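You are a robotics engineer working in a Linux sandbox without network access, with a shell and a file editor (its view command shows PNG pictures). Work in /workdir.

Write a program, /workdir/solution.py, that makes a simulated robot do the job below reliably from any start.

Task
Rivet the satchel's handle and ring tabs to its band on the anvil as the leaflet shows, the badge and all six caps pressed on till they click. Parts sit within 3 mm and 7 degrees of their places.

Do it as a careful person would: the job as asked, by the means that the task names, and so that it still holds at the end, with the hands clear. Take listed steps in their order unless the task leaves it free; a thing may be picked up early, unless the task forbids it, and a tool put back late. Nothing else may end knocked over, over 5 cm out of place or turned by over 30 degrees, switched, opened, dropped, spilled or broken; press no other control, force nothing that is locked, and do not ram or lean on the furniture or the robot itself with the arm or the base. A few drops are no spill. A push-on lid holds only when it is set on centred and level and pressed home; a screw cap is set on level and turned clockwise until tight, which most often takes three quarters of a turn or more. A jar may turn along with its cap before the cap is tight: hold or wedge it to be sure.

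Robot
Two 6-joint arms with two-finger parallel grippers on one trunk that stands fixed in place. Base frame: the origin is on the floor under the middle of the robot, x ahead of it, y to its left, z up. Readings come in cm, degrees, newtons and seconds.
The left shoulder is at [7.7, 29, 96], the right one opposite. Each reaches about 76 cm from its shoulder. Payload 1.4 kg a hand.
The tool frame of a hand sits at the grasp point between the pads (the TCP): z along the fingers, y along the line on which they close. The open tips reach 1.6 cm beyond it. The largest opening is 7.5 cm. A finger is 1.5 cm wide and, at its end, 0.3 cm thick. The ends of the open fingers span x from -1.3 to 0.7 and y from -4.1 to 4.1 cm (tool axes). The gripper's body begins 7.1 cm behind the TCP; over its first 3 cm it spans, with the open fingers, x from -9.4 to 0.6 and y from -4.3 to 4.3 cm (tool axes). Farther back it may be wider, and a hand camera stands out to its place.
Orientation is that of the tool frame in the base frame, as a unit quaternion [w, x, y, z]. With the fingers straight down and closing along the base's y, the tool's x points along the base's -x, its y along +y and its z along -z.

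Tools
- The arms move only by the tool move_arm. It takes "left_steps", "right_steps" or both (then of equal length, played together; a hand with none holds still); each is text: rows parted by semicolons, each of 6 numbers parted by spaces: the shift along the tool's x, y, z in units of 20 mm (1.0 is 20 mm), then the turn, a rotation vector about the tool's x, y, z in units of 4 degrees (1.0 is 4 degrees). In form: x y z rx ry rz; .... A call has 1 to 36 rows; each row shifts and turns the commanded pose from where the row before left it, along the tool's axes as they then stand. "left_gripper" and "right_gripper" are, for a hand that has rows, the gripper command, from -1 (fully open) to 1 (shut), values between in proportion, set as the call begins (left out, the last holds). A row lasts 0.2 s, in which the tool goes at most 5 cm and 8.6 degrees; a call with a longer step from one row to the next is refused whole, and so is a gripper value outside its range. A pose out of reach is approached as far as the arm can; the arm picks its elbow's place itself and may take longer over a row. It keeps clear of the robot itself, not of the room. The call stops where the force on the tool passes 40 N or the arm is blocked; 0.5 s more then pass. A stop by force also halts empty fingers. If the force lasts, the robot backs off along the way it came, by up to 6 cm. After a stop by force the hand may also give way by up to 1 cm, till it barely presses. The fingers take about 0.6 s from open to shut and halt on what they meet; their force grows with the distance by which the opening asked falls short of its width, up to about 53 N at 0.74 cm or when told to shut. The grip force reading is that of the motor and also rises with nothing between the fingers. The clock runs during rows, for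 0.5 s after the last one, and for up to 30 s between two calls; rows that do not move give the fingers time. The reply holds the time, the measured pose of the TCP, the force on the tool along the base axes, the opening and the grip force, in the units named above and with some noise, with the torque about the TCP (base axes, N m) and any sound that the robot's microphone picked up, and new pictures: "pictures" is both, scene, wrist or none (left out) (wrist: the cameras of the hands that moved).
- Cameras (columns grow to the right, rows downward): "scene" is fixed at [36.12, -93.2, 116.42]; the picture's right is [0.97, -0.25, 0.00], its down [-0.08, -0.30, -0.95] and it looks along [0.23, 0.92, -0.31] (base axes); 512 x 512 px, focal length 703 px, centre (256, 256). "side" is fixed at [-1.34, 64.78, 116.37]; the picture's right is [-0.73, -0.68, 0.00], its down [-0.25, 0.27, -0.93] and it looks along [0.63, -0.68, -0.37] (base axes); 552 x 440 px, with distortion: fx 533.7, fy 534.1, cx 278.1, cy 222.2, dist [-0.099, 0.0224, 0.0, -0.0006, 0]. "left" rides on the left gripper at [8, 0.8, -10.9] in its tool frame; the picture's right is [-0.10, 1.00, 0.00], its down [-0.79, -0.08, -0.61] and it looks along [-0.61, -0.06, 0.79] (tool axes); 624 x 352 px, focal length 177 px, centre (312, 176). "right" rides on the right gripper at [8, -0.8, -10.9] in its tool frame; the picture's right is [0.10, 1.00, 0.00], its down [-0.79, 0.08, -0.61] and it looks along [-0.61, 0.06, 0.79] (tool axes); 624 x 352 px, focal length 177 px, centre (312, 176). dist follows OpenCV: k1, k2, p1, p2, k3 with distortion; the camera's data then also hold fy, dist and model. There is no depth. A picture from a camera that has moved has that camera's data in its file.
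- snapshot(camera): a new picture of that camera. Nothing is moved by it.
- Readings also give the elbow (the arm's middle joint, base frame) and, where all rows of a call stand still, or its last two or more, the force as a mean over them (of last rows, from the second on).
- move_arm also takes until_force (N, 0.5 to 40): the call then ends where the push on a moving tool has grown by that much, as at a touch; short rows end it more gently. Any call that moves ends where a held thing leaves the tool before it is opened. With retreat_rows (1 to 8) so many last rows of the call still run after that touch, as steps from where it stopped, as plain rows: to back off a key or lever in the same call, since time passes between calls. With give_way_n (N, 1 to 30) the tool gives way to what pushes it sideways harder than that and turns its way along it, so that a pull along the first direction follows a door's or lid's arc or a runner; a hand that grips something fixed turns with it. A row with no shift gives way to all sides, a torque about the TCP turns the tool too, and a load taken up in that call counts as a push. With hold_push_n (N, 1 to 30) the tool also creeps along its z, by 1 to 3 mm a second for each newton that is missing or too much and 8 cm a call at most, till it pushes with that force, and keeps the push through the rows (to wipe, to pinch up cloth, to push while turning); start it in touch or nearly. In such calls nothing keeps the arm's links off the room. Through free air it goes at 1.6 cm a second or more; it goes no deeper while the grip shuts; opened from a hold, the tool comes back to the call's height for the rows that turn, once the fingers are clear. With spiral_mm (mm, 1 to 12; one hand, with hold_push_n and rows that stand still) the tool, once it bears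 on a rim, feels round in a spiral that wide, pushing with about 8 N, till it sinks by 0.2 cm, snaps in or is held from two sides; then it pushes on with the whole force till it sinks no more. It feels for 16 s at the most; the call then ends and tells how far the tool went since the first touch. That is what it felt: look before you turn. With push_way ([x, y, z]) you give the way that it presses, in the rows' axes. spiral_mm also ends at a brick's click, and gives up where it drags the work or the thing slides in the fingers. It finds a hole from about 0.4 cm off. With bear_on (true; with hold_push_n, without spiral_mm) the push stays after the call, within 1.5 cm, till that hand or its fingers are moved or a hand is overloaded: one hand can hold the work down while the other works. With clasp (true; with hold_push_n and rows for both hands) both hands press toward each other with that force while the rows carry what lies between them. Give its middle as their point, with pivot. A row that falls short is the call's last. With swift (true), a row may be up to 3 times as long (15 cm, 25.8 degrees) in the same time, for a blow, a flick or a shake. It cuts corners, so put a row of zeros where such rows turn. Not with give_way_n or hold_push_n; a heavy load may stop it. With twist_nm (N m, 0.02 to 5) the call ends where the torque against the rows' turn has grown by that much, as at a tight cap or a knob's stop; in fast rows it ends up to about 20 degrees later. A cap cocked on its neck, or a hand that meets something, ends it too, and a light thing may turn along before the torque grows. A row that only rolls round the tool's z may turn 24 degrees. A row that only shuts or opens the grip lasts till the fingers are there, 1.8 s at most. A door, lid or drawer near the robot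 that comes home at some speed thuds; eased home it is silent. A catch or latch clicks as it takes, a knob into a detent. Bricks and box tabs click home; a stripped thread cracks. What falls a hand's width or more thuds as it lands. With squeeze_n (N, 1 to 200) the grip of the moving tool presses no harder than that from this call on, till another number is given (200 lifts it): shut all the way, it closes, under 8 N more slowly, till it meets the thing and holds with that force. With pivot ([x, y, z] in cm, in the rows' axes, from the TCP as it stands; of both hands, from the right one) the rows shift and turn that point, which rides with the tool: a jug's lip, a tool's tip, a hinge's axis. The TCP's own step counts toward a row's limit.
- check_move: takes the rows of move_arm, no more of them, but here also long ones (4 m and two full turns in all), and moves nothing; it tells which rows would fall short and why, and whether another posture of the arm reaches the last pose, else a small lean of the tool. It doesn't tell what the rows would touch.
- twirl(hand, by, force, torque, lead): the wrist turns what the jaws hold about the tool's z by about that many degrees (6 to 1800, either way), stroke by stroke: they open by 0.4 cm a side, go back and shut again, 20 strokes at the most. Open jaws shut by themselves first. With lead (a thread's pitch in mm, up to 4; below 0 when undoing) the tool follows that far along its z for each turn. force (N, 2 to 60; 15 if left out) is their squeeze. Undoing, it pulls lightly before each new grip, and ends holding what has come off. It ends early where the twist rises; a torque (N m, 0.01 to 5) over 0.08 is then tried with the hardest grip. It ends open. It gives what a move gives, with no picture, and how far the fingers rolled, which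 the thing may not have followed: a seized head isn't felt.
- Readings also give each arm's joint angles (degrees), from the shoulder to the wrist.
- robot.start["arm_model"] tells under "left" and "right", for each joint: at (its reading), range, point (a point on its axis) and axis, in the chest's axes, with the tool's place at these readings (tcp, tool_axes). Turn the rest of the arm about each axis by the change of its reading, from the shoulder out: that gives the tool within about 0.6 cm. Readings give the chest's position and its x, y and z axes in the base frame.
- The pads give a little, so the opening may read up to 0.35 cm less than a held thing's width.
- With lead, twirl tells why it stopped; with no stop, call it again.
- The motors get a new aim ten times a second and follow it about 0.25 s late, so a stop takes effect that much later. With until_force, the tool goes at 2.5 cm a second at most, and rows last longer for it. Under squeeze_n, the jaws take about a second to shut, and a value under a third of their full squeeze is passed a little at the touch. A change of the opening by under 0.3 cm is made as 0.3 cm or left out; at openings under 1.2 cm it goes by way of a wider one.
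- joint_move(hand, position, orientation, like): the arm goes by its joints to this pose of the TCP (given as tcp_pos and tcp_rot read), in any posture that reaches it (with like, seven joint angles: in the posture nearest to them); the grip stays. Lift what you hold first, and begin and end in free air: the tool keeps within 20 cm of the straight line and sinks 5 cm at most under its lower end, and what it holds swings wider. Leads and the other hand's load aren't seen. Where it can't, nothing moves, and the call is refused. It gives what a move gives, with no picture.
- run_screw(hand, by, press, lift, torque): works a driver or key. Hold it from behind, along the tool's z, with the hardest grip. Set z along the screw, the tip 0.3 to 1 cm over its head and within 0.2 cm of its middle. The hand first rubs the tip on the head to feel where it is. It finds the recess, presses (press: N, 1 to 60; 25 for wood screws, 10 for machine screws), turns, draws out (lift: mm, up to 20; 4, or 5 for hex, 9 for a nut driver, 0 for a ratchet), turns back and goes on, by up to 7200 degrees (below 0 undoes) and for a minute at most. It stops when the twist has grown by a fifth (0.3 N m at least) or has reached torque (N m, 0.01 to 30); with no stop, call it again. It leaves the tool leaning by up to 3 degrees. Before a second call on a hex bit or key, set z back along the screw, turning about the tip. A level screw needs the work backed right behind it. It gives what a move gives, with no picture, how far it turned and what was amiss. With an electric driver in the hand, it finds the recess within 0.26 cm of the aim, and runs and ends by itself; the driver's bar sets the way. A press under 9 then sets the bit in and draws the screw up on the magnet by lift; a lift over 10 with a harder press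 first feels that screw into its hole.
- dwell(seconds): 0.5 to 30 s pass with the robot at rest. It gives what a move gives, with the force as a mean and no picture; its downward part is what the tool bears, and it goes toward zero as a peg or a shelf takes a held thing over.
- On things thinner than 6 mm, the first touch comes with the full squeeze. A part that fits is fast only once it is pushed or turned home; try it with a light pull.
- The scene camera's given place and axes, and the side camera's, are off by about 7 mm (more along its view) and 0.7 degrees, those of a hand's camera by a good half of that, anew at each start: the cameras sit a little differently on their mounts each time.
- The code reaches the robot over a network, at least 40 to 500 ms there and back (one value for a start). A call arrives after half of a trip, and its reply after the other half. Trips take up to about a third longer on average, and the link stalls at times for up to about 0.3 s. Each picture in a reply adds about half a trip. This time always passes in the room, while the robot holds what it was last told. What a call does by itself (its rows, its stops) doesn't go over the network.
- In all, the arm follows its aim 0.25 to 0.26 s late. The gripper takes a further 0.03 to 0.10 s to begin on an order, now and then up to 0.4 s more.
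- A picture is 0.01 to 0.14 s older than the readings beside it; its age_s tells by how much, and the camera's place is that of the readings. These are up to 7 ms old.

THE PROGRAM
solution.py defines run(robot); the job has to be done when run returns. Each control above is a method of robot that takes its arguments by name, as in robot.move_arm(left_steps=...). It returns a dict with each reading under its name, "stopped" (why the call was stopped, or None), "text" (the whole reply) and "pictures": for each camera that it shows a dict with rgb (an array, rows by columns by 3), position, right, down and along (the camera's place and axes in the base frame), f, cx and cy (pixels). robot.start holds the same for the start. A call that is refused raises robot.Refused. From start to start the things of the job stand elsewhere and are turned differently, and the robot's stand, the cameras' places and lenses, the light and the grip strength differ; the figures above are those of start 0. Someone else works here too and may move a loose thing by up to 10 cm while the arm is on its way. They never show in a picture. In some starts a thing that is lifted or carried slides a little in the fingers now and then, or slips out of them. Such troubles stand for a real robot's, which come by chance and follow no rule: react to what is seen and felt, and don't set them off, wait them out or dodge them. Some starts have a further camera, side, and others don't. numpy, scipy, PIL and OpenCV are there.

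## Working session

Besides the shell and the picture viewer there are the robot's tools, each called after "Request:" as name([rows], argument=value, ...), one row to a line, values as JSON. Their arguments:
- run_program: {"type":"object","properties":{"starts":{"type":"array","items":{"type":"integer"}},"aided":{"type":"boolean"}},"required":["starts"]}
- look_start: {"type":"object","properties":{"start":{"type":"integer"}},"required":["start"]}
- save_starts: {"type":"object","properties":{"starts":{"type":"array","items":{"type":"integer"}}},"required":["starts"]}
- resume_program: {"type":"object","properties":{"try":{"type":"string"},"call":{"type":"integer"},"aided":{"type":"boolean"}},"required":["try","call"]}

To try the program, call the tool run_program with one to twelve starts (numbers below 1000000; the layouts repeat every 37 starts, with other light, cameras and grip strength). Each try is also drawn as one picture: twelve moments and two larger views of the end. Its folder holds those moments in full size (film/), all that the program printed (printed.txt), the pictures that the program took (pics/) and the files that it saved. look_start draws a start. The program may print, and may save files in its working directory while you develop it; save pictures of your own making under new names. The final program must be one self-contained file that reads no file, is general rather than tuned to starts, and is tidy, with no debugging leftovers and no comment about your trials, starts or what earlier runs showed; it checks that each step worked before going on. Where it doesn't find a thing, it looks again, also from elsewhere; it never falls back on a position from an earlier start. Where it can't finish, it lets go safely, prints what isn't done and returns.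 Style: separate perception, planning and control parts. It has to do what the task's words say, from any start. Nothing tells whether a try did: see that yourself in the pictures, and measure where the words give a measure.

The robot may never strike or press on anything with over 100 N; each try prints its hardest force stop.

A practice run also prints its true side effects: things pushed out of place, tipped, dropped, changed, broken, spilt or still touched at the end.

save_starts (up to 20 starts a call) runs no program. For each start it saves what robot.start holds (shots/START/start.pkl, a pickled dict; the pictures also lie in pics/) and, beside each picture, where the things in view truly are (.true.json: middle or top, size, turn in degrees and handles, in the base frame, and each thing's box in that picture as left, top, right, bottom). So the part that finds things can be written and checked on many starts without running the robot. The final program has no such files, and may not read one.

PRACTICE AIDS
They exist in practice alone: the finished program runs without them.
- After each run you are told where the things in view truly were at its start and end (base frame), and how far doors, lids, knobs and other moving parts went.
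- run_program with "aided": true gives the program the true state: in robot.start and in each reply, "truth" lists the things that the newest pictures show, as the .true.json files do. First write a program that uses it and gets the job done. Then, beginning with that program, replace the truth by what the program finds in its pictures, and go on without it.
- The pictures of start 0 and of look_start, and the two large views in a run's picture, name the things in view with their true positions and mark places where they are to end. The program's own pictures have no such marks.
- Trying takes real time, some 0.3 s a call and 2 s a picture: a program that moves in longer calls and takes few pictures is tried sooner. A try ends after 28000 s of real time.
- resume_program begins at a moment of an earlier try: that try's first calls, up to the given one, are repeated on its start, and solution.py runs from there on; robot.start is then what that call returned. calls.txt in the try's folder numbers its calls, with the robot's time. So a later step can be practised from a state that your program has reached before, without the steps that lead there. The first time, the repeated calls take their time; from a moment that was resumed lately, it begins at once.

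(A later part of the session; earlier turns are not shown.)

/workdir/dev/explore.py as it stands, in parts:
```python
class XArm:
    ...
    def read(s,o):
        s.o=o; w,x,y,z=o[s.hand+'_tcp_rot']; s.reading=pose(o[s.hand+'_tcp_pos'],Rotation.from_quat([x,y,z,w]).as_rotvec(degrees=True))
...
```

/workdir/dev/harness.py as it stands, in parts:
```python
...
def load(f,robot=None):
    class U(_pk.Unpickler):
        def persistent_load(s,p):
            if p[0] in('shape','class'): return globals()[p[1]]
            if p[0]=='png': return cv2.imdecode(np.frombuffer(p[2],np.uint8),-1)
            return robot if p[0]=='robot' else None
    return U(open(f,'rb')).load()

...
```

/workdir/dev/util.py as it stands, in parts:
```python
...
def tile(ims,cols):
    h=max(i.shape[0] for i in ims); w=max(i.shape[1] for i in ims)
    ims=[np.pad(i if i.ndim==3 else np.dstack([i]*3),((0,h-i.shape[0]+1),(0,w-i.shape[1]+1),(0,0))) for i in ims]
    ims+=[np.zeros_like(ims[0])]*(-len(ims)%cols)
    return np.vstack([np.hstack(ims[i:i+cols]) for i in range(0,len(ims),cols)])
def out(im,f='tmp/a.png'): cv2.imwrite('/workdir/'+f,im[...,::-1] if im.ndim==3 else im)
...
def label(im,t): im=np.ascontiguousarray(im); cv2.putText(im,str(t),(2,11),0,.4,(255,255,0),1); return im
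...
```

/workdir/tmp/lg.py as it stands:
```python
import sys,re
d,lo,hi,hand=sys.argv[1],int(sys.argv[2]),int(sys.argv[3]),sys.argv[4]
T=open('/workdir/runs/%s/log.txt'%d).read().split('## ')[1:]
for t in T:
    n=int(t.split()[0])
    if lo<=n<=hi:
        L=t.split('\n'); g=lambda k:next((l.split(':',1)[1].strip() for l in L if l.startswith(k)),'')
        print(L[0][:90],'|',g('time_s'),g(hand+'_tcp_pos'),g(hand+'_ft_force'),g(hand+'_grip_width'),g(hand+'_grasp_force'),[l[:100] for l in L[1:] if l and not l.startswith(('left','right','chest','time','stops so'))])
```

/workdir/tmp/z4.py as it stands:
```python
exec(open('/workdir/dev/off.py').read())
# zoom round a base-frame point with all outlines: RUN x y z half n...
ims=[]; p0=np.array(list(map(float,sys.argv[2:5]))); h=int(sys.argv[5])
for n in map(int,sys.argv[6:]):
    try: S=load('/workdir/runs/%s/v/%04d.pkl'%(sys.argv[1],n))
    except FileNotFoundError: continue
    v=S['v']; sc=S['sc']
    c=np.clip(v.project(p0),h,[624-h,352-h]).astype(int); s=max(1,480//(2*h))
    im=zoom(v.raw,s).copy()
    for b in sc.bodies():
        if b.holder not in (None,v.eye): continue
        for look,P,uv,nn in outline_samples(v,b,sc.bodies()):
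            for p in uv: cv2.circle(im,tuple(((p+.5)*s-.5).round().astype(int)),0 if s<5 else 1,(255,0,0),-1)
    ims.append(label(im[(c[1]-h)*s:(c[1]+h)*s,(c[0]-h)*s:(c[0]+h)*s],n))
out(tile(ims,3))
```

View /workdir/tmp/a.png

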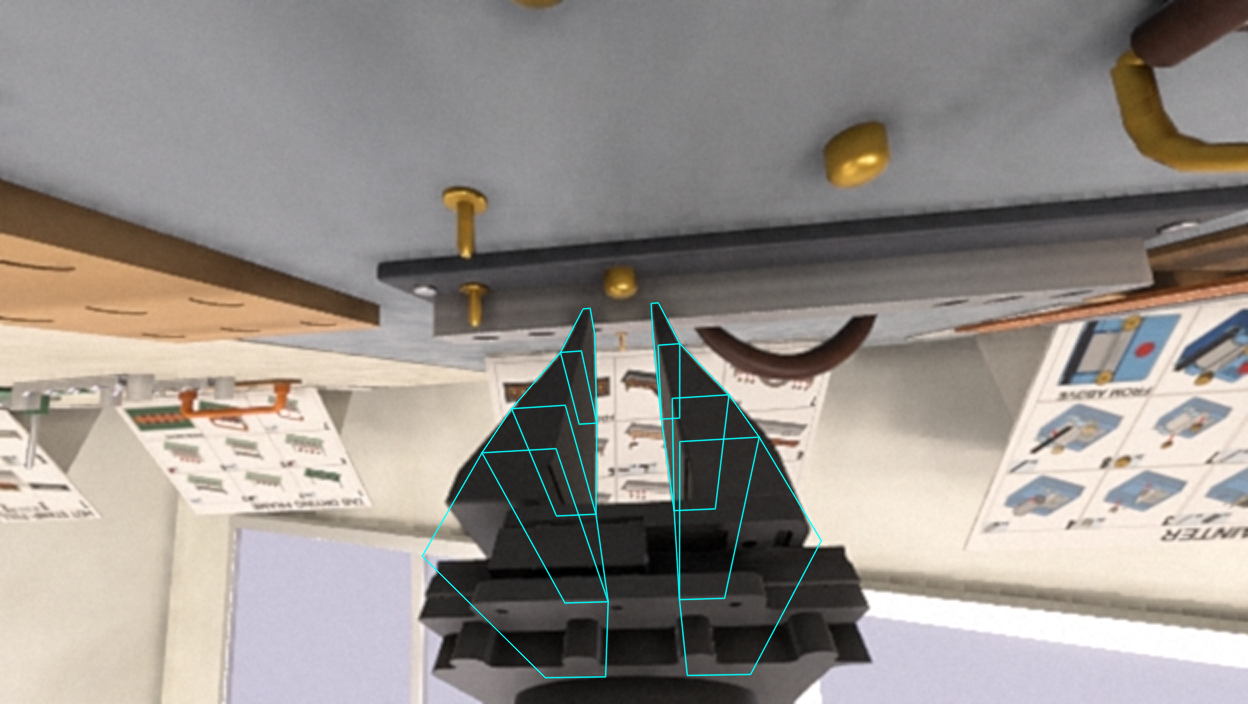

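```bash
cd /workdir && awk '/^PLAN ring tab/{f=1} f{print}' runs/047_start82/dev.txt | grep -v "belies\|cand " | cut -c1-230 | head -70
```

```text
PLAN ring tab at 12.1 cm f ring tab [30.7 26.  74. ]->[41.4 26.6 77.1] left cost 0.1 tilt 5->5 az 11->1 at [ 1.6 -0.1  1.7]
 seen [ -1.59   0.01  -0.     0.     0.   -20.9 ] [0.22, 0.81, 0.41, 0.41] T [30.3, 26.1, 75.5] y79 t0
 at grasp err [ 0.04 -0.03 -0.07  0.05 -0.04 -0.14] [-0.7   0.19  0.64]
 shut w 0.31 of 0.34 []
  in hand [ 0.04 -0.    0.02 -0.74  0.    0.27] w 0.31 T-est [ 1.23 -0.39  0.02] t0/0
  in hand [0.93] [-0.01  0.01  0.02 -0.53  0.27  0.01] w 0.31 T-est [ 1.01 -0.56  0.07] t0/0
  in hand [0.79] [ 0.01  0.02  0.02 -0.64  0.17 -0.03] w 0.31 T-est [ 1.02 -0.58  0.08] t1/0
  in hand [0.7, 0.69, 0.59, 0.7] [-0.01  0.01  0.01 -0.29 -0.26  0.  ] w 0.31 T-est [ 1.02 -0.58  0.02] t1/0
   dab [ 0.15  0.07 -0.69] seen [ 0.21  0.07 -0.67 -0.37 -0.67  0.25] h 77.25 [-0.4 -0.4  0.4]
    ends [ 0.19  0.06 -0.67  0.19  0.06 -0.67]
  DABS ring tab left 1
 RESULT ring tab at 12.1 cm f q 0.85 [-0.03 -0.26 -0.53  0.37 -0.22  0.4 ] T [42.5, 26.5, 78.1] y91 t0 call 634
PLAN ring tab at 12.1 cm f ring tab [41.5 26.5 76.5]->[41.4 26.6 77.1] left cost 1.8 tilt 0->0 az 1->1 at [ 1.6 -0.1  1.7]
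 seen [-0.05 -0.   -0.    0.    0.   -0.73] [0.54, 0.54, 0.58, 0.54] T [42.5, 26.5, 78.1] y91 t0
 at grasp err [-0.07  0.06 -0.04 -0.    0.04  0.16] [ 0.28  0.12 -0.47]
 shut w 0.33 of 0.34 []
  in hand [-0.24  0.03 -0.05  1.77  0.   -0.74] w 0.33 T-est [ 0.81 -0.61  0.05] t1/1
  in hand [0.89] [ 0.24 -0.01  0.04 -0.08  4.17  0.14] w 0.33 T-est [ 0.95 -0.51  0.05] t1/4
  in hand [0.85] [ 0.02  0.    0.   -0.05  0.24  0.06] w 0.33 T-est [ 0.93 -0.61  0.13] t4/0
  in hand [0.85] [ 0.03  0.02  0.02 -0.48  0.06  0.06] w 0.33 T-est [ 0.95 -0.55  0.17] t4/0
   dab [-0.03 -0.04 -0.5 ] seen [-0.04 -0.03 -0.53  0.43 -0.13 -0.06] h 77.49 [ 0.1 -0.   0.3]
    ends [-0.04 -0.03 -0.52 -0.04 -0.03 -0.52]
  DABS ring tab left 1
 RESULT ring tab at 12.1 cm f q 0.19 [-0.13  0.1   0.46 -4.41 -4.21 -1.2 ] T [42.2, 26.8, 78.1] y91 t0 call 660
TROUBLE a ring tab is not where it should be call 660
ANVIL [41.54 14.47 74.  ] 90.5 call 749 cpu 302 mem ['238440', '180660']
STOCK handle(52.5,-1.4,74.0) ring tab(30.3,19.0,74.0) cap(25.1,9.3,74.0) cap(29.3,-8.4,75.3) cap(52.8,-15.0,74.0) cap(53.5,13.9,73.9) cap(35.7,14.8,74.1) cap(25.9,-1.5,74.0)
PLAN ring tab at 12.1 cm f ring tab [30.3 19.  74. ]->[41.4 26.6 77.1] left cost 0.6 tilt 0->0 az -133->1 at [ 1.6 -0.1  1.7]
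 seen [-0.43 -0.04  0.   -0.   -0.    0.97] [0.9] T [31.4, 18.1, 75.5] y-42 t0
 at grasp err [-0.02  0.01 -0.11  0.13  0.08 -0.21] [ 0.45 -0.48 -0.48]
 shut w 0.33 of 0.34 []
  in hand [ 0.   -0.06  0.01 -0.22  0.   -0.26] w 0.33 T-est [ 1.05 -0.52  0.01] t0/0
  in hand [0.79] [ 0.05  0.    0.01 -0.26  0.61  0.02] w 0.33 T-est [ 1.11 -0.61  0.04] t1/0
  in hand [0.71, 0.69, 0.71, 0.7] [ 0.03  0.    0.01 -0.21  0.42 -0.07] w 0.33 T-est [ 1.11 -0.6   0.05] t1/0
  in hand [0.66, 0.67, 0.65, 0.42] [ 0.02  0.03  0.01 -0.48  0.14  0.01] w 0.33 T-est [ 0.82  0.14 -0.85] t2/0
   dab [ 0.15 -0.   -0.49] seen [ 0.19  0.01 -0.51  0.3  -0.78  0.34] h 77.49 [-0.   0.2  1.6]
    ends [ 0.19  0.02 -0.5   0.19  0.02 -0.5 ]
  DABS ring tab left 1
 RESULT ring tab at 12.1 cm f q 0.71 [ 0.08  0.27 -0.1   0.29  0.36 -2.36] T [42.2, 27.4, 78.1] y89 t0 call 777
PLAN ring tab at 12.1 cm f ring tab [41.3 26.6 76.9]->[41.4 26.6 77.1] left cost 0.0 tilt 5->5 az -2->1 at [ 1.6 -0.1  1.7]
 seen [-0.03 -0.01  0.    0.   -0.    0.17] [0.46, 0.45, 0.45, 0.54] T [42.2, 27.4, 78.1] y89 t0
 at grasp err [-0.06 -0.12 -0.11 -0.36 -0.08  0.05] [1.03 0.15 0.  ]
 shut w 0.70 of 0.34 []
  in hand [-0.13 -0.59 -0.3  11.34 -0.   -1.42] w 0.7 T-est [ 0.75 -0.01 -0.34] t11/11
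TROUBLE a ring tab is not where it should be call 792
ANVIL [41.54 14.47 74.  ] 90.5 call 875 cpu 406 mem ['238440', '184756']
STOCK handle(52.5,-1.4,74.0) cap(25.1,9.3,74.0) cap(29.3,-8.4,75.3) cap(52.8,-15.0,74.0) cap(53.5,13.9,73.9) cap(35.5,14.9,74.1) cap(25.9,-1.5,74.0)
ANVIL [41.54 14.47 74.  ] 90.5 call 881 cpu 410 mem ['238440', '165216']
STOCK handle(52.5,-1.4,74.0) cap(25.1,9.3,74.0) cap(29.3,-8.4,75.3) cap(52.8,-15.0,74.0) cap(53.5,13.9,73.9) cap(35.5,14.9,74.1) cap(25.9,-1.5,74.0) ring tab(39.8,33.4,74.0) ring tab(42.8,32.2,74.0)
PLAN ring tab at 12.1 cm f ring tab [42.8 32.2 74. ]->[41.4 26.6 77.1] left cost 6.0 tilt 5->5 az 67->1 at [ 1.6 -0.1  1.7]
 seen [ 0.04  1.26  0.   -0.   -0.   -9.85] [0.06, 0.24, 0.2, 0.14] T [41.8, 27.0, 78.1] y84 t0
TROUBLE a ring tab is not where it should be call 884
ANVIL [41.54 14.47 74.  ] 90.5 call 968 cpu 476 mem ['238440', '177036']
STOCK handle(52.5,-1.4,74.0) cap(25.1,9.3,74.0) cap(29.3,-8.4,75.3) cap(52.8,-15.0,74.0) cap(53.5,13.9,73.9) cap(35.5,14.9,74.1) cap(25.9,-1.5,74.0) ring tab(39.8,33.4,74.0)
PLAN ring tab at 12.1 cm f ring tab [39.8 33.4 74. ]->[41.4 26.6 77.1] left cost 1.2 tilt 10->10 az -113->1 at [ 1.6 -0.1  1.7]
 seen [ -1.42  -0.97   0.    -0.    -0.   -14.23] [0.11, 0.21, 0.18, 0.32] T [41.8, 27.0, 78.1] y84 t0
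TROUBLE a ring tab is not where it should be call 970
ANVIL [41.54 14.47 74.  ] 90.5 call 1068 cpu 597 mem ['238440', '181948']
STOCK handle(52.5,-1.4,74.0) cap(25.1,9.3,74.0) cap(29.3,-8.4,75.3) cap(52.8,-15.0,74.0) cap(53.5,13.9,73.9) cap(35.5,14.9,74.1) cap(25.9,-1.5,74.0)
ANVIL [41.54 14.47 74.  ] 90.5 call 1074 cpu 601 mem ['238440', '165860']
STOCK handle(52.5,-1.4,74.0) cap(25.1,9.3,74.0) cap(29.3,-8.4,75.3) cap(52.8,-15.0,74.0) cap(53.5,13.9,73.9) cap(35.5,14.9,74.1) cap(25.9,-1.5,74.0) ring tab(43.4,33.4,74.0) ring tab(39.9,33.4,74.0)
PLAN ring tab at 12.1 cm f ring tab [43.4 33.4 74. ]->[41.4 26.6 77.1] left cost 6.0 tilt 5->5 az 67->1 at [ 1.6 -0.1  1.7]
 seen [ 0.02  0.06  0.   -0.    0.   -0.66] [0.12, 0.19, 0.1, 0.17] T [41.8, 27.0, 78.1] y84 t0
TROUBLE a ring tab is not where it should be call 1077
Traceback (most recent call last):
  File "solution.py", line 2598, in run
    job.work()
    ~~~~~~~~^^
  File "solution.py", line 2574, in work
    self.recover(trouble)
```

```bash
cd /workdir && awk '/^RELAY strip/{f=1} f{print}' runs/047_start99/dev.txt | grep -v "belies\|cand " | cut -c1-230 | head -90
```

```text
RELAY strip [71.5 24.2 76. ]->[ 36.2 -16.7  75.2] left cost 10.7 tilt 40->40 az -44->-120 at [-7.7  0.  -0. ] tilt 0 -> 0
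 seen [0.03 0.1  0.01 0.   0.   0.21] [0.91] T [71.3, 25.0, 76.1] y-44 t0
 at grasp err [ 0.05 -0.05  0.02  0.11 -0.04  0.05] [ 0.48  0.19 -0.28]
 shut w 2.75 of 2.78 []
  in hand [ 0.1  -0.1  -0.07 -0.09  0.03 -0.14] w 2.75 T-est [-0.09  0.65  0.02] t0/0
  in hand [0.91] [-0.01  0.04  0.   -0.24 -0.01 -0.08] w 2.75 T-est [ 0.14  0.4  -0.18] t2/1
  in hand [0.78] [-0.03  0.04 -0.01 -0.2  -0.09 -0.11] w 2.75 T-est [ 0.18  0.39 -0.17] t1/0
PLAN strip at 0.0 cm from  strip [ 36.2 -16.8  75.2]->[57.6 -3.2 76.6] right cost 5.4 tilt 15->15 az 60->45 at [ 8.7  0.  -0.3]
 seen [-0.07 -0.33  0.02 -0.    0.    0.06] [0.95] T [36.3, -16.4, 75.3] y-120 t0
 at grasp err [-0.1   0.03 -0.01 -0.12  0.38  0.11] [-0.82 -0.2   0.31]
 shut w 2.77 of 2.78 []
  in hand [ 0.01 -0.   -0.   -0.11  0.02 -0.2 ] w 2.77 T-est [ 0.24  0.75 -0.03] t0/0
  in hand [0.91] [ 0.01  0.01 -0.03 -0.08 -0.09 -0.01] w 2.77 T-est [0.06 0.83 0.03] t1/0
  in hand [0.96] [ 0.02  0.01 -0.01 -0.08  0.12  0.05] w 2.77 T-est [ 0.03  0.84 -0.01] t1/0
  in hand [0.93] [ 0.03  0.01  0.05 -0.16  0.54  0.11] w 2.77 T-est [-0.01  0.75  0.07] t0/0
   dab [ 0.11  0.17 -0.06] seen [ 0.16  0.2   0.    0.04 -0.31 -0.12] h 77.97 [-0.5 -0.5  0.9]
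    ends [ 0.18  0.15  0.03  0.13  0.2  -0.06]
  in hand [0.87] [ 0.01 -0.    0.02 -0.07  0.24  0.06] w 2.77 T-est [0.02 0.82 0.05] t0/0
   dab [-0.04  0.03 -0.05] seen [-0.05  0.11  0.03 -0.01 -0.41 -0.09] h 78.00 [0.6 0.4 1.4]
    ends [-0.03  0.06  0.07 -0.08  0.11 -0.04]
  in hand [0.81] [-0.14 -0.05 -0.03  0.   -0.03  0.29] w 2.75 T-est [-0.02  0.7  -0.22] t2/0
   dab [-0.27  0.08 -0.17] seen [-0.13  0.1  -0.1   0.04 -0.37 -0.27] h 77.89 [-0.8 -0.   0.3]
    ends [-0.09  0.04 -0.03 -0.15  0.1  -0.16]
  in hand [0.94] [ 0.1   0.02  0.13 -0.1   0.96 -0.08] w 2.75 T-est [ 0.    0.72 -0.01] t1/0
   dab [0.34 0.32 0.01] seen [ 0.32  0.28  0.08  0.01 -0.58  0.24] h 78.05 [0.8 0.4 0.4]
    ends [ 0.28  0.4   0.16  0.37  0.31 -0.01]
  in hand [0.94] [ 0.02 -0.01  0.02 -0.01  0.3   0.04] w 2.75 T-est [0.06 0.74 0.  ] t1/0
   dab [-0.45 -0.06 -0.56] seen [-0.44 -0.19 -0.63 -0.49  0.34  0.04] h 77.38 [-1.  -1.   0.1]
    ends [-0.5  -0.15 -0.74 -0.49 -0.17 -0.51]
  DABS strip right 5
 RESULT strip at 0.0 cm from  q 0.86 [ 0.02  0.04  0.42 -0.03  2.54 -0.44] T [57.6, -2.3, 77.1] y-136 t2 call 333
RELAY strip [57.6 -3.1 77. ]->[ 36.1 -17.1  75.3] right cost 1.8 tilt 13->15 az 44->60 at [ 7.7  0.  -0.3] tilt 3 -> 0
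 seen [-0.03  0.01  0.04 -0.    0.   -0.11] [0.99] T [57.6, -2.3, 77.1] y-136 t2
 at grasp err [-0.02 -0.05 -0.03  0.29 -0.05 -0.08] [-2.2  -1.16 -0.12]
 shut w 2.75 of 2.78 []
  in hand [-0.01  0.02 -0.01 -0.02 -0.01 -0.03] w 2.75 T-est [ 0.03  0.83 -0.07] t2/2
  in hand [0.95] [ 0.03 -0.01 -0.    0.05  0.1   0.03] w 2.75 T-est [ 0.26  0.84 -0.16] t2/1
  in hand [0.97] [ 0.   -0.01  0.01 -0.09  0.14  0.04] w 2.75 T-est [ 0.25  0.83 -0.06] t2/0
TROUBLE the strip does not go over the posts call 351
 RESULT post at 12.1 cm from  q 0.99 [ 0.07  0.06 -0.04 -0.25  0.15  0.  ] T [66.2, 6.1, 77.2] y33 t0 call 360
 RESULT post at 9.6 cm from t q 0.85 [-0.09  0.11  0.1   3.6   8.42 -0.  ] T [64.4, 4.3, 77.2] y34 t0 call 360
 RESULT post at 7.5 cm from t q 0.88 [-0.    0.07  0.06  3.98  6.08 -0.  ] T [62.9, 2.8, 77.2] y-100 t0 call 360
PLAN post at 9.6 cm from t post [64.4  3.6 76.5]->[64.5  3.5 76.4] left cost 6.4 tilt 44->53 az -30->-30 at [ 0.2 -0.1  1.3]
  gold 0.78 post [64.6  3.5 76.4] t0 0.77
 seen [ 0.03 -0.03 -0.02  0.   -0.   -0.  ] [0.9, 0.9, 0.9, 0.89] T [64.4, 4.3, 77.2] y34 t0
 at grasp err [-0.   -0.06 -0.01  0.04 -0.19 -0.02] [ 1.31 -0.1   0.19]
 shut w 0.31 of 0.36 []
  in hand [-0.03  0.05 -0.   -0.05  0.31  0.  ] w 0.31 T-est [-0.35  0.87  0.03] t1/9
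  in hand [0.53, 1.0] [ 0.09  0.01  0.02  0.03 -1.44 -0.  ] w 0.31 T-est [-0.31  0.83  0.14] t11/1
  in hand [0.65, 1.0] [ 0.09  0.    0.02  0.04 -1.56 -0.  ] w 0.31 T-est [-0.27  0.94  0.07] t9/0
   dab [-0.07 -0.12 -0.15] seen [-0.08 -0.13 -0.15 -0.08  0.14 -0.76] h 76.57 [-0.2 -0.1  5. ]
   levelled [-0.11  0.08  0.02] T-est [-0.06  0.86 -0.68] t9/0
   dab [ 0.08 -0.1  -0.09] seen [ 0.09 -0.11 -0.09 -0.42 -0.13 -0.52] h 76.55 [-1.2  0.4  3. ]
   dab [ 0.11 -0.03 -0.06] seen [ 0.13 -0.04 -0.05 -0.32 -0.54 -0.4 ] h 76.58 [-2.   0.4  2.8]
   dab [-0.06  0.06 -0.2 ] seen [-0.06  0.05 -0.2  -0.32 -0.16 -0.41] h 76.44 [-1.  -0.1  3.7]
  DABS post left 3
 RESULT post at 12.1 cm from  q 0.98 [ 0.07  0.08 -0.06  0.08  0.39  0.  ] T [66.2, 6.1, 77.2] y33 t0 call 388
 RESULT post at 9.6 cm from t q 0.95 [ 0.02  0.11  0.05  2.16  7.84 -0.  ] T [64.5, 4.3, 77.2] y40 t0 call 388
 RESULT post at 7.5 cm from t q 0.88 [-0.01  0.09  0.06  4.44  6.71  0.  ] T [62.9, 2.8, 77.2] y-100 t0 call 388
STEP DONE the post at 12.1 cm from the anvil's middle call 388 real 986
 RESULT post at -12.1 cm from q 0.94 [-0.03 -0.03  0.03 -0.43  0.14 -0.  ] T [49.1, -11.0, 77.2] y-56 t0 call 395
 RESULT post at -9.6 cm from  q 0.41 [-0.06  0.13  0.38 -1.05 10.62 -0.01] T [51.4, -9.5, 76.9] y51 t95 call 395
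 RESULT post at -7.5 cm from  q 0.94 [-0.03 -0.02  0.02 -0.48  0.17 -0.  ] T [52.3, -7.7, 77.2] y-124 t0 call 395
PLAN post at -9.6 cm from  post [50.7 -9.9 76.8]->[ 50.8 -10.   76.4] right cost 0.5 tilt 16->25 az 29->-30 at [0.1 0.3 1. ]
  gold 0.64 post [52.1 -8.7 76.7] t0 0.72
 seen [ 1.21  1.14  0.03 -0.   -0.    0.  ] [0.36, 0.91, 0.55, 0.91] T [51.4, -9.5, 76.9] y51 t95
 at grasp err [ 0.02  0.01 -0.02 -0.12 -0.19 -0.17] [ 0.1  -0.02  0.47]
 shut w 0.31 of 0.36 []
  in hand [ 0.04 -0.    0.02 -0.11 -0.25 -0.  ] w 0.31 T-est [ 0.31  0.97 -0.44] t3/10
  in hand [0.64, 0.92] [0. 0. 0. 0. 0. 0.] w 0.31 T-est [ 0.46  0.55 -0.36] t10/0
  in hand [0.36, 0.92] [ 0.1  -0.02  0.03 -0.05 -0.34  0.  ] w 0.31 T-est [ 0.52  0.57 -0.34] t10/0
   dab [-0.05  0.11  0.29] seen [-0.05  0.11  0.29 -0.06 -0.03  0.55] h 77.01 [-1.2 -0.4  4.9]
   levelled [ 0.24 -0.13 -0.19] T-est [ 0.08  0.69 -0.36] t9/0
   dab [-0.1  -0.2  -0.09] seen [-0.11 -0.21 -0.09 -0.26  0.36  0.16] h 76.56 [-0.8 -0.   4.1]
   dab [0.11 0.01 0.06] seen [ 0.11  0.01  0.06 -0.07  0.05 -0.04] h 76.71 [-0.7  0.   4.2]
   dab [0.06 0.1  0.02] seen [0.06 0.1  0.02 0.02 0.02 0.12] h 76.67 [-1.  -0.6  4.1]
   dab [-0.07 -0.01 -0.01] seen [-0.07 -0.01 -0.01  0.15 -0.01  0.11] h 76.64 [0.1 0.1 4.6]
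   dab [-0.06 -0.07 -0.11] seen [-0.08 -0.08 -0.11 -0.26  0.36  0.19] h 76.54 [-0.5 -0.1  3.9]
   dab [0.05 0.15 0.01] seen [0.05 0.15 0.01 0.07 0.13 0.12] h 76.66 [-0.9 -0.5  3.7]
   dab [-0.01 -0.08 -0.03] seen [-0.01 -0.08 -0.03 -0.02 -0.09  0.09] h 76.62 [-1.3 -0.6  3.2]
   dab [ 0.01  0.09 -0.02] seen [ 0.02  0.1  -0.02  0.06 -0.22  0.25] h 76.63 [0.3 0.1 4.7]
  in hand [0.42, 0.88] [-0.1   0.   -0.01  0.01  0.26  0.  ] w 0.31 T-est [ 0.18  0.68 -0.02] t10/1
   dab [-0.05 -0.01  0.04] seen [-0.05  0.01  0.04  0.29  0.12  0.06] h 76.66 [0.5 0.4 5. ]
   levelled [ 0.03 -0.02 -0.03] T-est [0.44 0.9  0.02] t10/1
   dab [0.2  0.02 0.01] seen [ 0.21  0.03  0.01  0.3  -0.25  0.18] h 76.68 [-0.7  0.2  4.5]
   dab [ 0.04 -0.17 -0.12] seen [ 0.05 -0.16 -0.12  0.23 -0.12 -0.  ] h 76.55 [1.  0.9 4.2]
  DABS post right 10
 RESULT post at -12.1 cm from q 0.69 [-0.04 -0.04  0.02 -1.27  0.29  0.  ] T [49.1, -11.0, 77.2] y-56 t0 call 434
 RESULT post at -9.6 cm from  q 0.97 [ 0.17 -0.2   0.04 -9.44 -9.1   0.  ] T [50.9, -9.3, 77.3] y172 t14 call 434
 RESULT post at -7.5 cm from  q 0.06 [ 0.18 -0.38  1.11  6.19  5.78  0.07] T [50.9, -9.3, 77.3] y172 t14 call 434
```

```bash
cd /workdir && cat dev/hop.py; ls runs/047_start82; head -c 1500 runs/047_start82/calls.txt; grep -n "" runs/047_start82/dev.txt | awk '/PLAN badge/{f=1} f{print} /PLAN ring/{if(f) exit}' | cut -c1-200
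```

```text
def run(robot):
    robot=Recorder(robot); H=Hands(robot); rng=np.random.default_rng(0)
    for hand,place,yaw,tilt in (('right',(48,-6,83),40,20),('left',(44,10,83),30,10)):
        arm=H.use(H.arms[hand].eye); T=pointing(place,yaw,tilt); H.go(T,opening=0.4); K=arm.kinematics
        for mode in ('plain','swing','swing2','dither'):
            M=[];J=[]; t0=_time.time()
            for k in range(9):
                tg=shifted(T,np.r_[rng.uniform(-.12,.12,2),0])
                top,above,down=(arm.command(shifted(tg,h*Z)) for h in (1.65,.55,0))
                def off(a,s): return K.tool(K.joints(a)+s*np.array([.7,0,0,0,-2.0*1,1.5]))
                rise=shifted(arm.aim,max(top[2,3]-arm.aim[2,3],0)*Z); A=arm.line(arm.aim,rise,.8)
                if mode=='plain': A+=arm.line(rise,top,.5)
                elif mode=='swing': A+=[off(top,1)]*2+[off(top,.5),top]
                elif mode=='swing2': A+=[off(top,-1)]*2+[off(top,1)]*3+[off(top,.6),off(top,.3),off(top,.1),top]
                else: A+=[off(top,s) for s in (1,1,-.75,-.75,.55,.55,-.4,-.4,.3,.3,-.2,-.2,.12,.12,0)]
                A+=arm.line(top,above,.6)+arm.line(above,down,.2)
                arm.play(A)
                m=K.joints(read_tool(arm.reply,hand)); M.append(twist_between(down,K.tool(m))); J.append(m-K.joints(down))
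            M=np.array(M)[1:];J=np.array(J)[1:]
            print(hand,mode,'mean',M.mean(0),'sd',M.std(0),'J',J.mean(0),J.std(0),'real %.1f'%((_time.time()-t0)/9))
        j0=m
        for s in (1,2,4,8):
            arm.note(robot.dwell(seconds=s)); m=K.joints(read_tool(arm.reply,hand)); print('  dwell',s,m-K.joints(down),twist_between(down,K.tool(m))[:3])
calls.txt
dev.txt
end.pkl
film
film.png
log.txt
pics
printed.txt
solution.py
survey.pkl
v
1 3.1 s move_arm
2 7.1 s move_arm
3 10.9 s move_arm
4 14.3 s move_arm
5 18.7 s move_arm
6 22.6 s move_arm
7 27.6 s move_arm
8 32.0 s move_arm
9 37.0 s move_arm
10 41.2 s move_arm
11 45.2 s move_arm
12 48.5 s move_arm
13 52.8 s move_arm
14 56.5 s move_arm
15 59.9 s move_arm
16 64.3 s move_arm
17 68.3 s move_arm
18 73.3 s move_arm
19 77.7 s move_arm
20 82.7 s move_arm
21 86.8 s move_arm
22 90.8 s move_arm
23 119.9 s check_move
24 125.9 s move_arm
25 126.7 s check_move
26 134.7 s move_arm
27 136.5 s move_arm
28 137.4 s check_move
29 142.2 s move_arm
30 143.1 s check_move
31 148.9 s move_arm
32 149.6 s check_move
33 153.4 s move_arm
34 154.1 s check_move
35 160.3 s move_arm
36 161.1 s check_move
37 166.0 s move_arm
38 166.8 s check_move
39 174.8 s move_arm
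40 177.0 s move_arm
41 177.9 s check_move
42 185.9 s move_arm
43 187.8 s move_arm
44 188.4 s check_move
45 196.5 s move_arm
46 197.7 s move_arm
47 198.6 s check_move
48 204.1 s move_arm
49 204.8 s check_move
50 210.0 s move_arm
51 210.8 s check_move
52 215.4 s move_arm
53 222.2 s move_arm
54 222.6 s check_move
55 228.6 s move_arm
56 229.5 s check_move
57 236.6 s move_arm
58 237.4 s check_move
59 245.4 s move_arm
60 247.4 s move_arm
61 255.7 s check_move
62 260.9 s move_arm
63 262.1 s check_move
64 268.4 s move_arm
65 275.4 s move_arm
66 275.7 s check_move
67 282.2 s move_arm
68 283.3 s check_move
69 288.1 s move_arm
70 289.0 s check_move
71 296.0 s move_arm
72 297.0 s check_move
73 305.2 s move_arm
74 308.0 s move_arm
75 309.0 256:PLAN badge at 0.0 cm from  badge [31.2 11.6 75.4]->[41.5 14.5 77.2] left cost 0.6 tilt 5->5 az -57->-89 at [-0.2  0.   0.3]
257: seen [-0.01 -0.   -0.    0.    0.    0.09] [1.0] None
258:  belies 26 1.00
259: at grasp err [ 0.01  0.02  0.06 -0.17  0.09 -0.15] [-0.03 -0.16  0.21]
260: shut w 1.68 of 1.76 []
261:  in hand [-0.02  0.02  0.   -0.01  0.   -0.03] w 1.68 None
262:  belies 24 1.00
263:  in hand [0.96] [ 0.02  0.    0.   -0.    0.54  0.01] w 1.68 None
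264:  in hand [0.96] [ 0.02  0.    0.   -0.    0.54  0.01] w 1.68 None
265:  in hand [0.96] [ 0.02  0.01  0.   -0.01  0.58  0.02] w 1.68 None
266:   dab [-0.08  0.11 -0.14] seen [-0.02  0.1  -0.1  -0.15  0.3  -0.18] h 77.28 [-0.9  0.3  2.5]
267:   levelled [0.01 0.08 0.1 ] None
268:  in hand [0.96] [ 0.02  0.    0.   -0.    0.68  0.02] w 1.68 None
269:   dab [ 0.14  0.12 -0.15] seen [ 0.12  0.13 -0.15  0.56  0.22  0.14] h 77.26 [-0.1 -0.2  4.7]
270:  DABS badge left 1
271: RESULT badge at 0.0 cm from  q 1.00 [ 0.03  0.04  0.03 -0.08  0.22  0.35] None call 599
272:PUSH badge [41.6 14.6 77.2]->[41.6 14.6 77.2] left cost 0.0 tilt 0->0 az -119->-119 at [-0.1  0.   0.6] r 39
273:   on top [ 0.01 -0.08  0.09] [-0.74  0.    4.58] 0.44
274:    HEARD heard: snap call 607
275:   press 20 [-0.35 -0.01 -0.08] [-1.04 -0.01  2.18] ['heard: snap']
276:  SNAP badge True 20
277:STEP DONE the badge at 0.0 cm from the anvil's middle call 608 real 1574
278:PLAN ring tab at 12.1 cm f ring tab [30.7 26.  74. ]->[41.4 26.6 77.1] left cost 0.1 tilt 5->5 az 11->1 at [ 1.6 -0.1  1.7]
```

```bash
cd /workdir && grep -h -E "^(right|left) (plain|swing|dither)|dwell" runs/*/dev.txt runs/*/printed.txt 2>/dev/null | cut -c1-230 | head -40; python3 tmp/lg.py 047_start82 600 613 left; python3 tmp/z4.py 047_start82 41.5 14.5 77 170 599 603 605 611 613 619
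```

```text
dwell [[-0.1, 0.0, 0.0], [-0.1, 0.0, -0.0], [0.0, 0.0, 0.0], [-0.0, -0.1, 0.0], [0.0, 0.0, 0.0]] w 0.0
right plain mean [ 0.03  0.06  0.29  0.01 -0.3  -0.13] sd [0.05 0.02 0.07 0.05 0.03 0.06] J [ 0.1  -0.32 -0.07  0.11  0.21  0.16] [0.04 0.06 0.22 0.16 0.06 0.05] real 1.6
right swing mean [-0.07  0.14  0.3   0.31 -0.15  0.12] sd [0.06 0.04 0.04 0.13 0.08 0.1 ] J [ 0.12 -0.44  0.11  0.04 -0.19  0.06] [0.04 0.17 0.24 0.17 0.11 0.1 ] real 2.0
right swing2 mean [ 0.02  0.16  0.26  0.32 -0.08  0.11] sd [0.05 0.05 0.08 0.11 0.09 0.1 ] J [ 0.07 -0.16 -0.29  0.22 -0.24  0.05] [0.06 0.15 0.29 0.23 0.09 0.13] real 2.5
right dither mean [ 0.04  0.07  0.3   0.12 -0.18  0.01] sd [0.04 0.04 0.1  0.1  0.09 0.08] J [ 0.04 -0.24 -0.23  0.26 -0.01  0.03] [0.05 0.14 0.13 0.13 0.08 0.1 ] real 3.1
  dwell 1 [ 0.03 -0.14 -0.44  0.41  0.04 -0.16] [0.09 0.05 0.31]
  dwell 2 [ 0.03 -0.05 -0.6   0.59  0.02 -0.16] [0.08 0.05 0.3 ]
  dwell 4 [ 0.03 -0.06 -0.54  0.54  0.02 -0.15] [0.07 0.05 0.28]
  dwell 8 [ 0.05 -0.09 -0.44  0.47  0.03 -0.14] [0.05 0.05 0.26]
left plain mean [ 0.05 -0.06  0.29 -0.36 -0.08  0.03] sd [0.06 0.05 0.04 0.06 0.08 0.05] J [-0.07 -0.28 -0.2   0.25 -0.29 -0.  ] [0.07 0.15 0.22 0.15 0.05 0.07] real 1.6
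left swing mean [ 0.   -0.08  0.26 -0.26 -0.1   0.13] sd [0.07 0.06 0.05 0.14 0.12 0.12] J [ 0.01 -0.3  -0.1   0.23 -0.17  0.16] [0.1  0.17 0.21 0.22 0.09 0.2 ] real 2.0
left swing2 mean [-0.02 -0.1   0.31 -0.32 -0.16  0.06] sd [0.03 0.06 0.06 0.13 0.13 0.08] J [ 0.04 -0.44  0.03  0.14 -0.2   0.13] [0.07 0.19 0.31 0.3  0.09 0.06] real 2.7
left dither mean [ 0.07  0.03  0.23 -0.17 -0.12  0.04] sd [0.04 0.04 0.12 0.09 0.16 0.07] J [-0.11 -0.23 -0.14  0.19 -0.11 -0.06] [0.07 0.24 0.2  0.14 0.09 0.11] real 3.3
  dwell 1 [-0.03 -0.04 -0.15  0.14  0.07  0.05] [0.05 0.02 0.09]
  dwell 2 [-0.03 -0.04 -0.14  0.12  0.07  0.05] [0.05 0.02 0.08]
  dwell 4 [-0.02 -0.05 -0.09  0.09  0.07  0.06] [0.04 0.02 0.07]
  dwell 8 [-0.02 -0.04 -0.08  0.07  0.07  0.06] [0.04 0.02 0.06]
right plain mean [ 0.09  0.    0.3  -0.01 -0.18 -0.18] sd [0.04 0.04 0.06 0.07 0.1  0.05] J [-0.01 -0.16 -0.41  0.42  0.15  0.12] [0.05 0.12 0.15 0.1  0.07 0.06] real 1.6
right swing mean [ 0.02  0.16  0.33  0.32 -0.15  0.02] sd [0.05 0.03 0.08 0.08 0.09 0.11] J [ 0.08 -0.27 -0.25  0.22 -0.16  0.13] [0.08 0.13 0.23 0.2  0.12 0.15] real 1.9
right swing2 mean [ 0.01  0.13  0.34  0.3  -0.1   0.02] sd [0.04 0.04 0.07 0.1  0.16 0.11] J [ 0.06 -0.27 -0.28  0.32 -0.18  0.11] [0.03 0.16 0.23 0.21 0.11 0.1 ] real 2.6
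right dither mean [ 0.06  0.06  0.34  0.12 -0.19 -0.01] sd [0.02 0.03 0.06 0.07 0.14 0.1 ] J [ 0.03 -0.25 -0.33  0.34  0.    0.03] [0.04 0.16 0.2  0.18 0.07 0.1 ] real 3.2
  dwell 1 [ 0.08 -0.38 -0.05  0.03  0.12  0.  ] [0.07 0.08 0.34]
  dwell 2 [ 0.08 -0.38 -0.04  0.01  0.12  0.  ] [0.07 0.08 0.33]
  dwell 4 [ 0.07 -0.29 -0.16  0.16  0.09 -0.01] [0.06 0.07 0.31]
  dwell 8 [ 0.08 -0.25 -0.13  0.09  0.1   0.  ] [0.06 0.08 0.27]
left plain mean [ 0.07 -0.05  0.32 -0.24 -0.36  0.04] sd [0.05 0.04 0.04 0.03 0.06 0.04] J [-0.01 -0.46  0.03  0.01 -0.05  0.04] [0.05 0.07 0.16 0.1  0.03 0.06] real 1.7
left swing mean [ 0.02 -0.13  0.33 -0.33 -0.25  0.06] sd [0.03 0.04 0.08 0.1  0.09 0.1 ] J [ 0.06 -0.42 -0.07  0.14 -0.17  0.14] [0.03 0.12 0.17 0.15 0.08 0.09] real 2.0
left swing2 mean [ 0.02 -0.13  0.29 -0.32 -0.19  0.15] sd [0.03 0.02 0.04 0.11 0.13 0.04] J [ 0.06 -0.34 -0.11  0.17 -0.18  0.24] [0.07 0.11 0.22 0.25 0.11 0.08] real 2.6
left dither mean [ 0.1  -0.02  0.28 -0.25 -0.31  0.04] sd [0.03 0.05 0.04 0.07 0.08 0.09] J [-0.07 -0.36 -0.04  0.02 -0.1  -0.02] [0.05 0.11 0.2  0.15 0.07 0.09] real 3.2
  dwell 1 [ 0.03 -0.47  0.13 -0.12 -0.04 -0.03] [ 0.05 -0.06  0.28]
  dwell 2 [ 0.02 -0.47  0.16 -0.15 -0.04 -0.04] [ 0.05 -0.05  0.27]
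  dwell 4 [ 0.01 -0.49  0.24 -0.21 -0.04 -0.04] [ 0.04 -0.04  0.25]
  dwell 8 [ 0.   -0.5   0.31 -0.27 -0.04 -0.05] [ 0.03 -0.03  0.23]
right plain mean [ 0.08  0.04  0.35  0.14 -0.39 -0.2 ] sd [0.02 0.03 0.05 0.04 0.05 0.05] J [ 0.03 -0.41 -0.04  0.02  0.15  0.19] [0.03 0.06 0.06 0.05 0.05 0.06] real 1.7
right swing mean [ 0.    0.16  0.33  0.33 -0.11 -0.03] sd [0.05 0.04 0.05 0.1  0.07 0.16] J [ 0.09 -0.28 -0.24  0.25 -0.17  0.19] [0.07 0.11 0.21 0.16 0.12 0.15] real 2.0
right swing2 mean [ 0.03  0.13  0.32  0.32 -0.15 -0.03] sd [0.02 0.04 0.05 0.11 0.15 0.09] J [ 0.05 -0.27 -0.23  0.21 -0.17  0.15] [0.05 0.17 0.24 0.22 0.07 0.09] real 2.7
right dither mean [ 0.09  0.04  0.36  0.23 -0.36 -0.12] sd [0.03 0.02 0.06 0.09 0.12 0.11] J [-0.01 -0.41 -0.06  0.04  0.02  0.11] [0.03 0.08 0.16 0.21 0.09 0.1 ] real 3.3
  dwell 1 [-0.03 -0.38  0.19 -0.24 -0.02  0.02] [0.08 0.02 0.24]
  dwell 2 [ 0.01 -0.28  0.01 -0.03  0.09  0.04] [0.07 0.02 0.23]
  dwell 4 [ 0.   -0.3   0.07 -0.07  0.09  0.03] [0.06 0.01 0.22]
600 check_move {}  |      ['every row is in reach']
601 move_arm {}  | 1925.7 [48.29, 12.28, 82.4] [-0.3, -0.5, -0.5] 4.98 0.0 []
602 move_arm {'squeeze_n': 200, 'left_gripper': 0.9066666666666667, 'pictures': 'wrist'}  | 1931.7 [42.61, 13.54, 81.46] [0.5, 0.0, 0.0] 0.44 0.0 []
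603 move_arm {}  | 1934.1 [42.65, 13.39, 80.69] [0.5, -0.3, -0.1] 0.44 0.1 []
604 move_arm {'pictures': 'wrist'}  | 1935.7 [42.58, 13.29, 80.07] [-0.2, -0.1, -0.1] 0.44 0.1 []
605 move_arm {}  | 1937.9 [42.68, 13.24, 80.01] [-0.6, -0.2, 0.6] 0.44 0.1 []
606 move_arm {}  | 1941.1 [42.59, 13.31, 79.18] [-0.3, 0.0, 4.2] 0.44 0.0 []
607 move_arm {'squeeze_n': 200}  | 1944.5 [42.22, 13.29, 79.09] [-0.7, -0.1, 0.4] 0.44 0.1 ['heard: snap']
608 move_arm {}  | 1946.9 [42.06, 13.52, 80.79] [0.4, -1.3, 0.1] 0.44 0.1 []
609 check_move {}  |      ['every row is in reach']
610 move_arm {}  | 1948.3 [42.0, 13.57, 82.23] [-1.5, -0.6, -0.7] 0.44 0.1 []
611 move_arm {'left_gripper': 0.52, 'pictures': 'wrist'}  | 1955.2 [31.62, 26.93, 80.29] [0.0, 0.0, 0.0] 1.85 0.1 []
612 move_arm {}  | 1958.2 [30.5, 26.87, 78.89] [-1.0, -0.4, -0.1] 1.85 0.1 []
613 move_arm {'pictures': 'wrist'}  | 1959.8 [30.52, 26.92, 78.22] [0.7, 0.5, 0.8] 1.85 0.1 []
```

View /workdir/runs/047_start82/film.png

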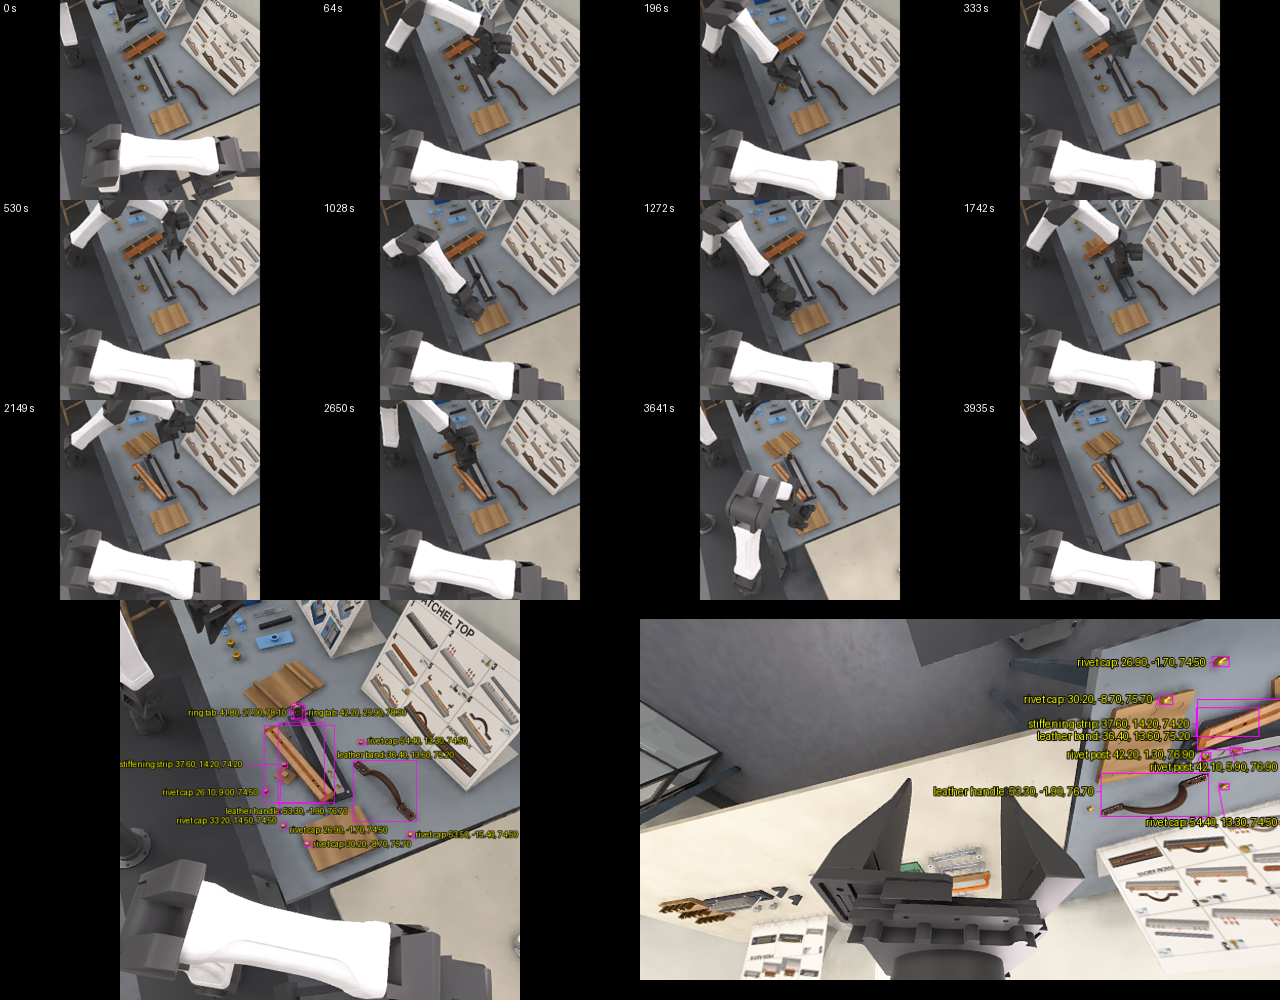

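```bash
cd /workdir && ls runs/047_start82/v | awk '$1>"0595" && $1<"0640"' | tr '\n' ' '; python3 - <<'EOF'
exec(open('/workdir/dev/off.py').read())
ims=[]
for n in (602,604,611,613,616,618):
    try: S=load('/workdir/runs/047_start82/v/%04d.pkl'%n)
    except: continue
    ims.append(label(S['v'].raw.copy(),n))
out(tile(ims,2))
EOF
grep -A14 "^## 607\|^## 608\|^## 606" runs/047_start82/log.txt | grep -E "##|left_(tcp|ft|joint|mean)"
```

```text
0595.pkl 0597.pkl 0599.pkl 0602.pkl 0604.pkl 0611.pkl 0613.pkl 0618.pkl 0620.pkl 0623.pkl 0625.pkl 0630.pkl 0632.pkl 0634.pkl 0637.pkl 0639.pkl ## 606 move_arm {} 
left_tcp_pos: [42.59, 13.31, 79.18]
left_tcp_rot: [0.018, 0.879, 0.476, -0.016]
left_ft_force: [-0.3, 0.0, 4.2]
left_mean force: [-0.74, 0.0, 4.58]
left_ft_torque: [0.02, 0.03, 0.0]
left_joint angles: [29.7, 37.7, 0.0, 98.3, 43.2, 87.4, -93.4]
## 607 move_arm {'squeeze_n': 200} 
left_tcp_pos: [42.22, 13.29, 79.09]
left_tcp_rot: [0.009, 0.878, 0.479, -0.018]
left_ft_force: [-0.7, -0.1, 0.4]
left_mean force: [-1.04, -0.01, 2.18]
left_ft_torque: [0.06, 0.01, 0.06]
left_joint angles: [30.1, 38.1, 0.0, 98.0, 44.1, 87.7, -92.7]
## 608 move_arm {} 
left_tcp_pos: [42.06, 13.52, 80.79]
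left_tcp_rot: [0.005, 0.879, 0.477, -0.021]
left_ft_force: [0.4, -1.3, 0.1]
left_mean force: [0.74, -0.4, -0.75]
left_ft_torque: [-0.01, -0.01, -0.04]
left_joint angles: [30.0, 36.1, 0.0, 97.0, 47.6, 87.7, -93.1]
```

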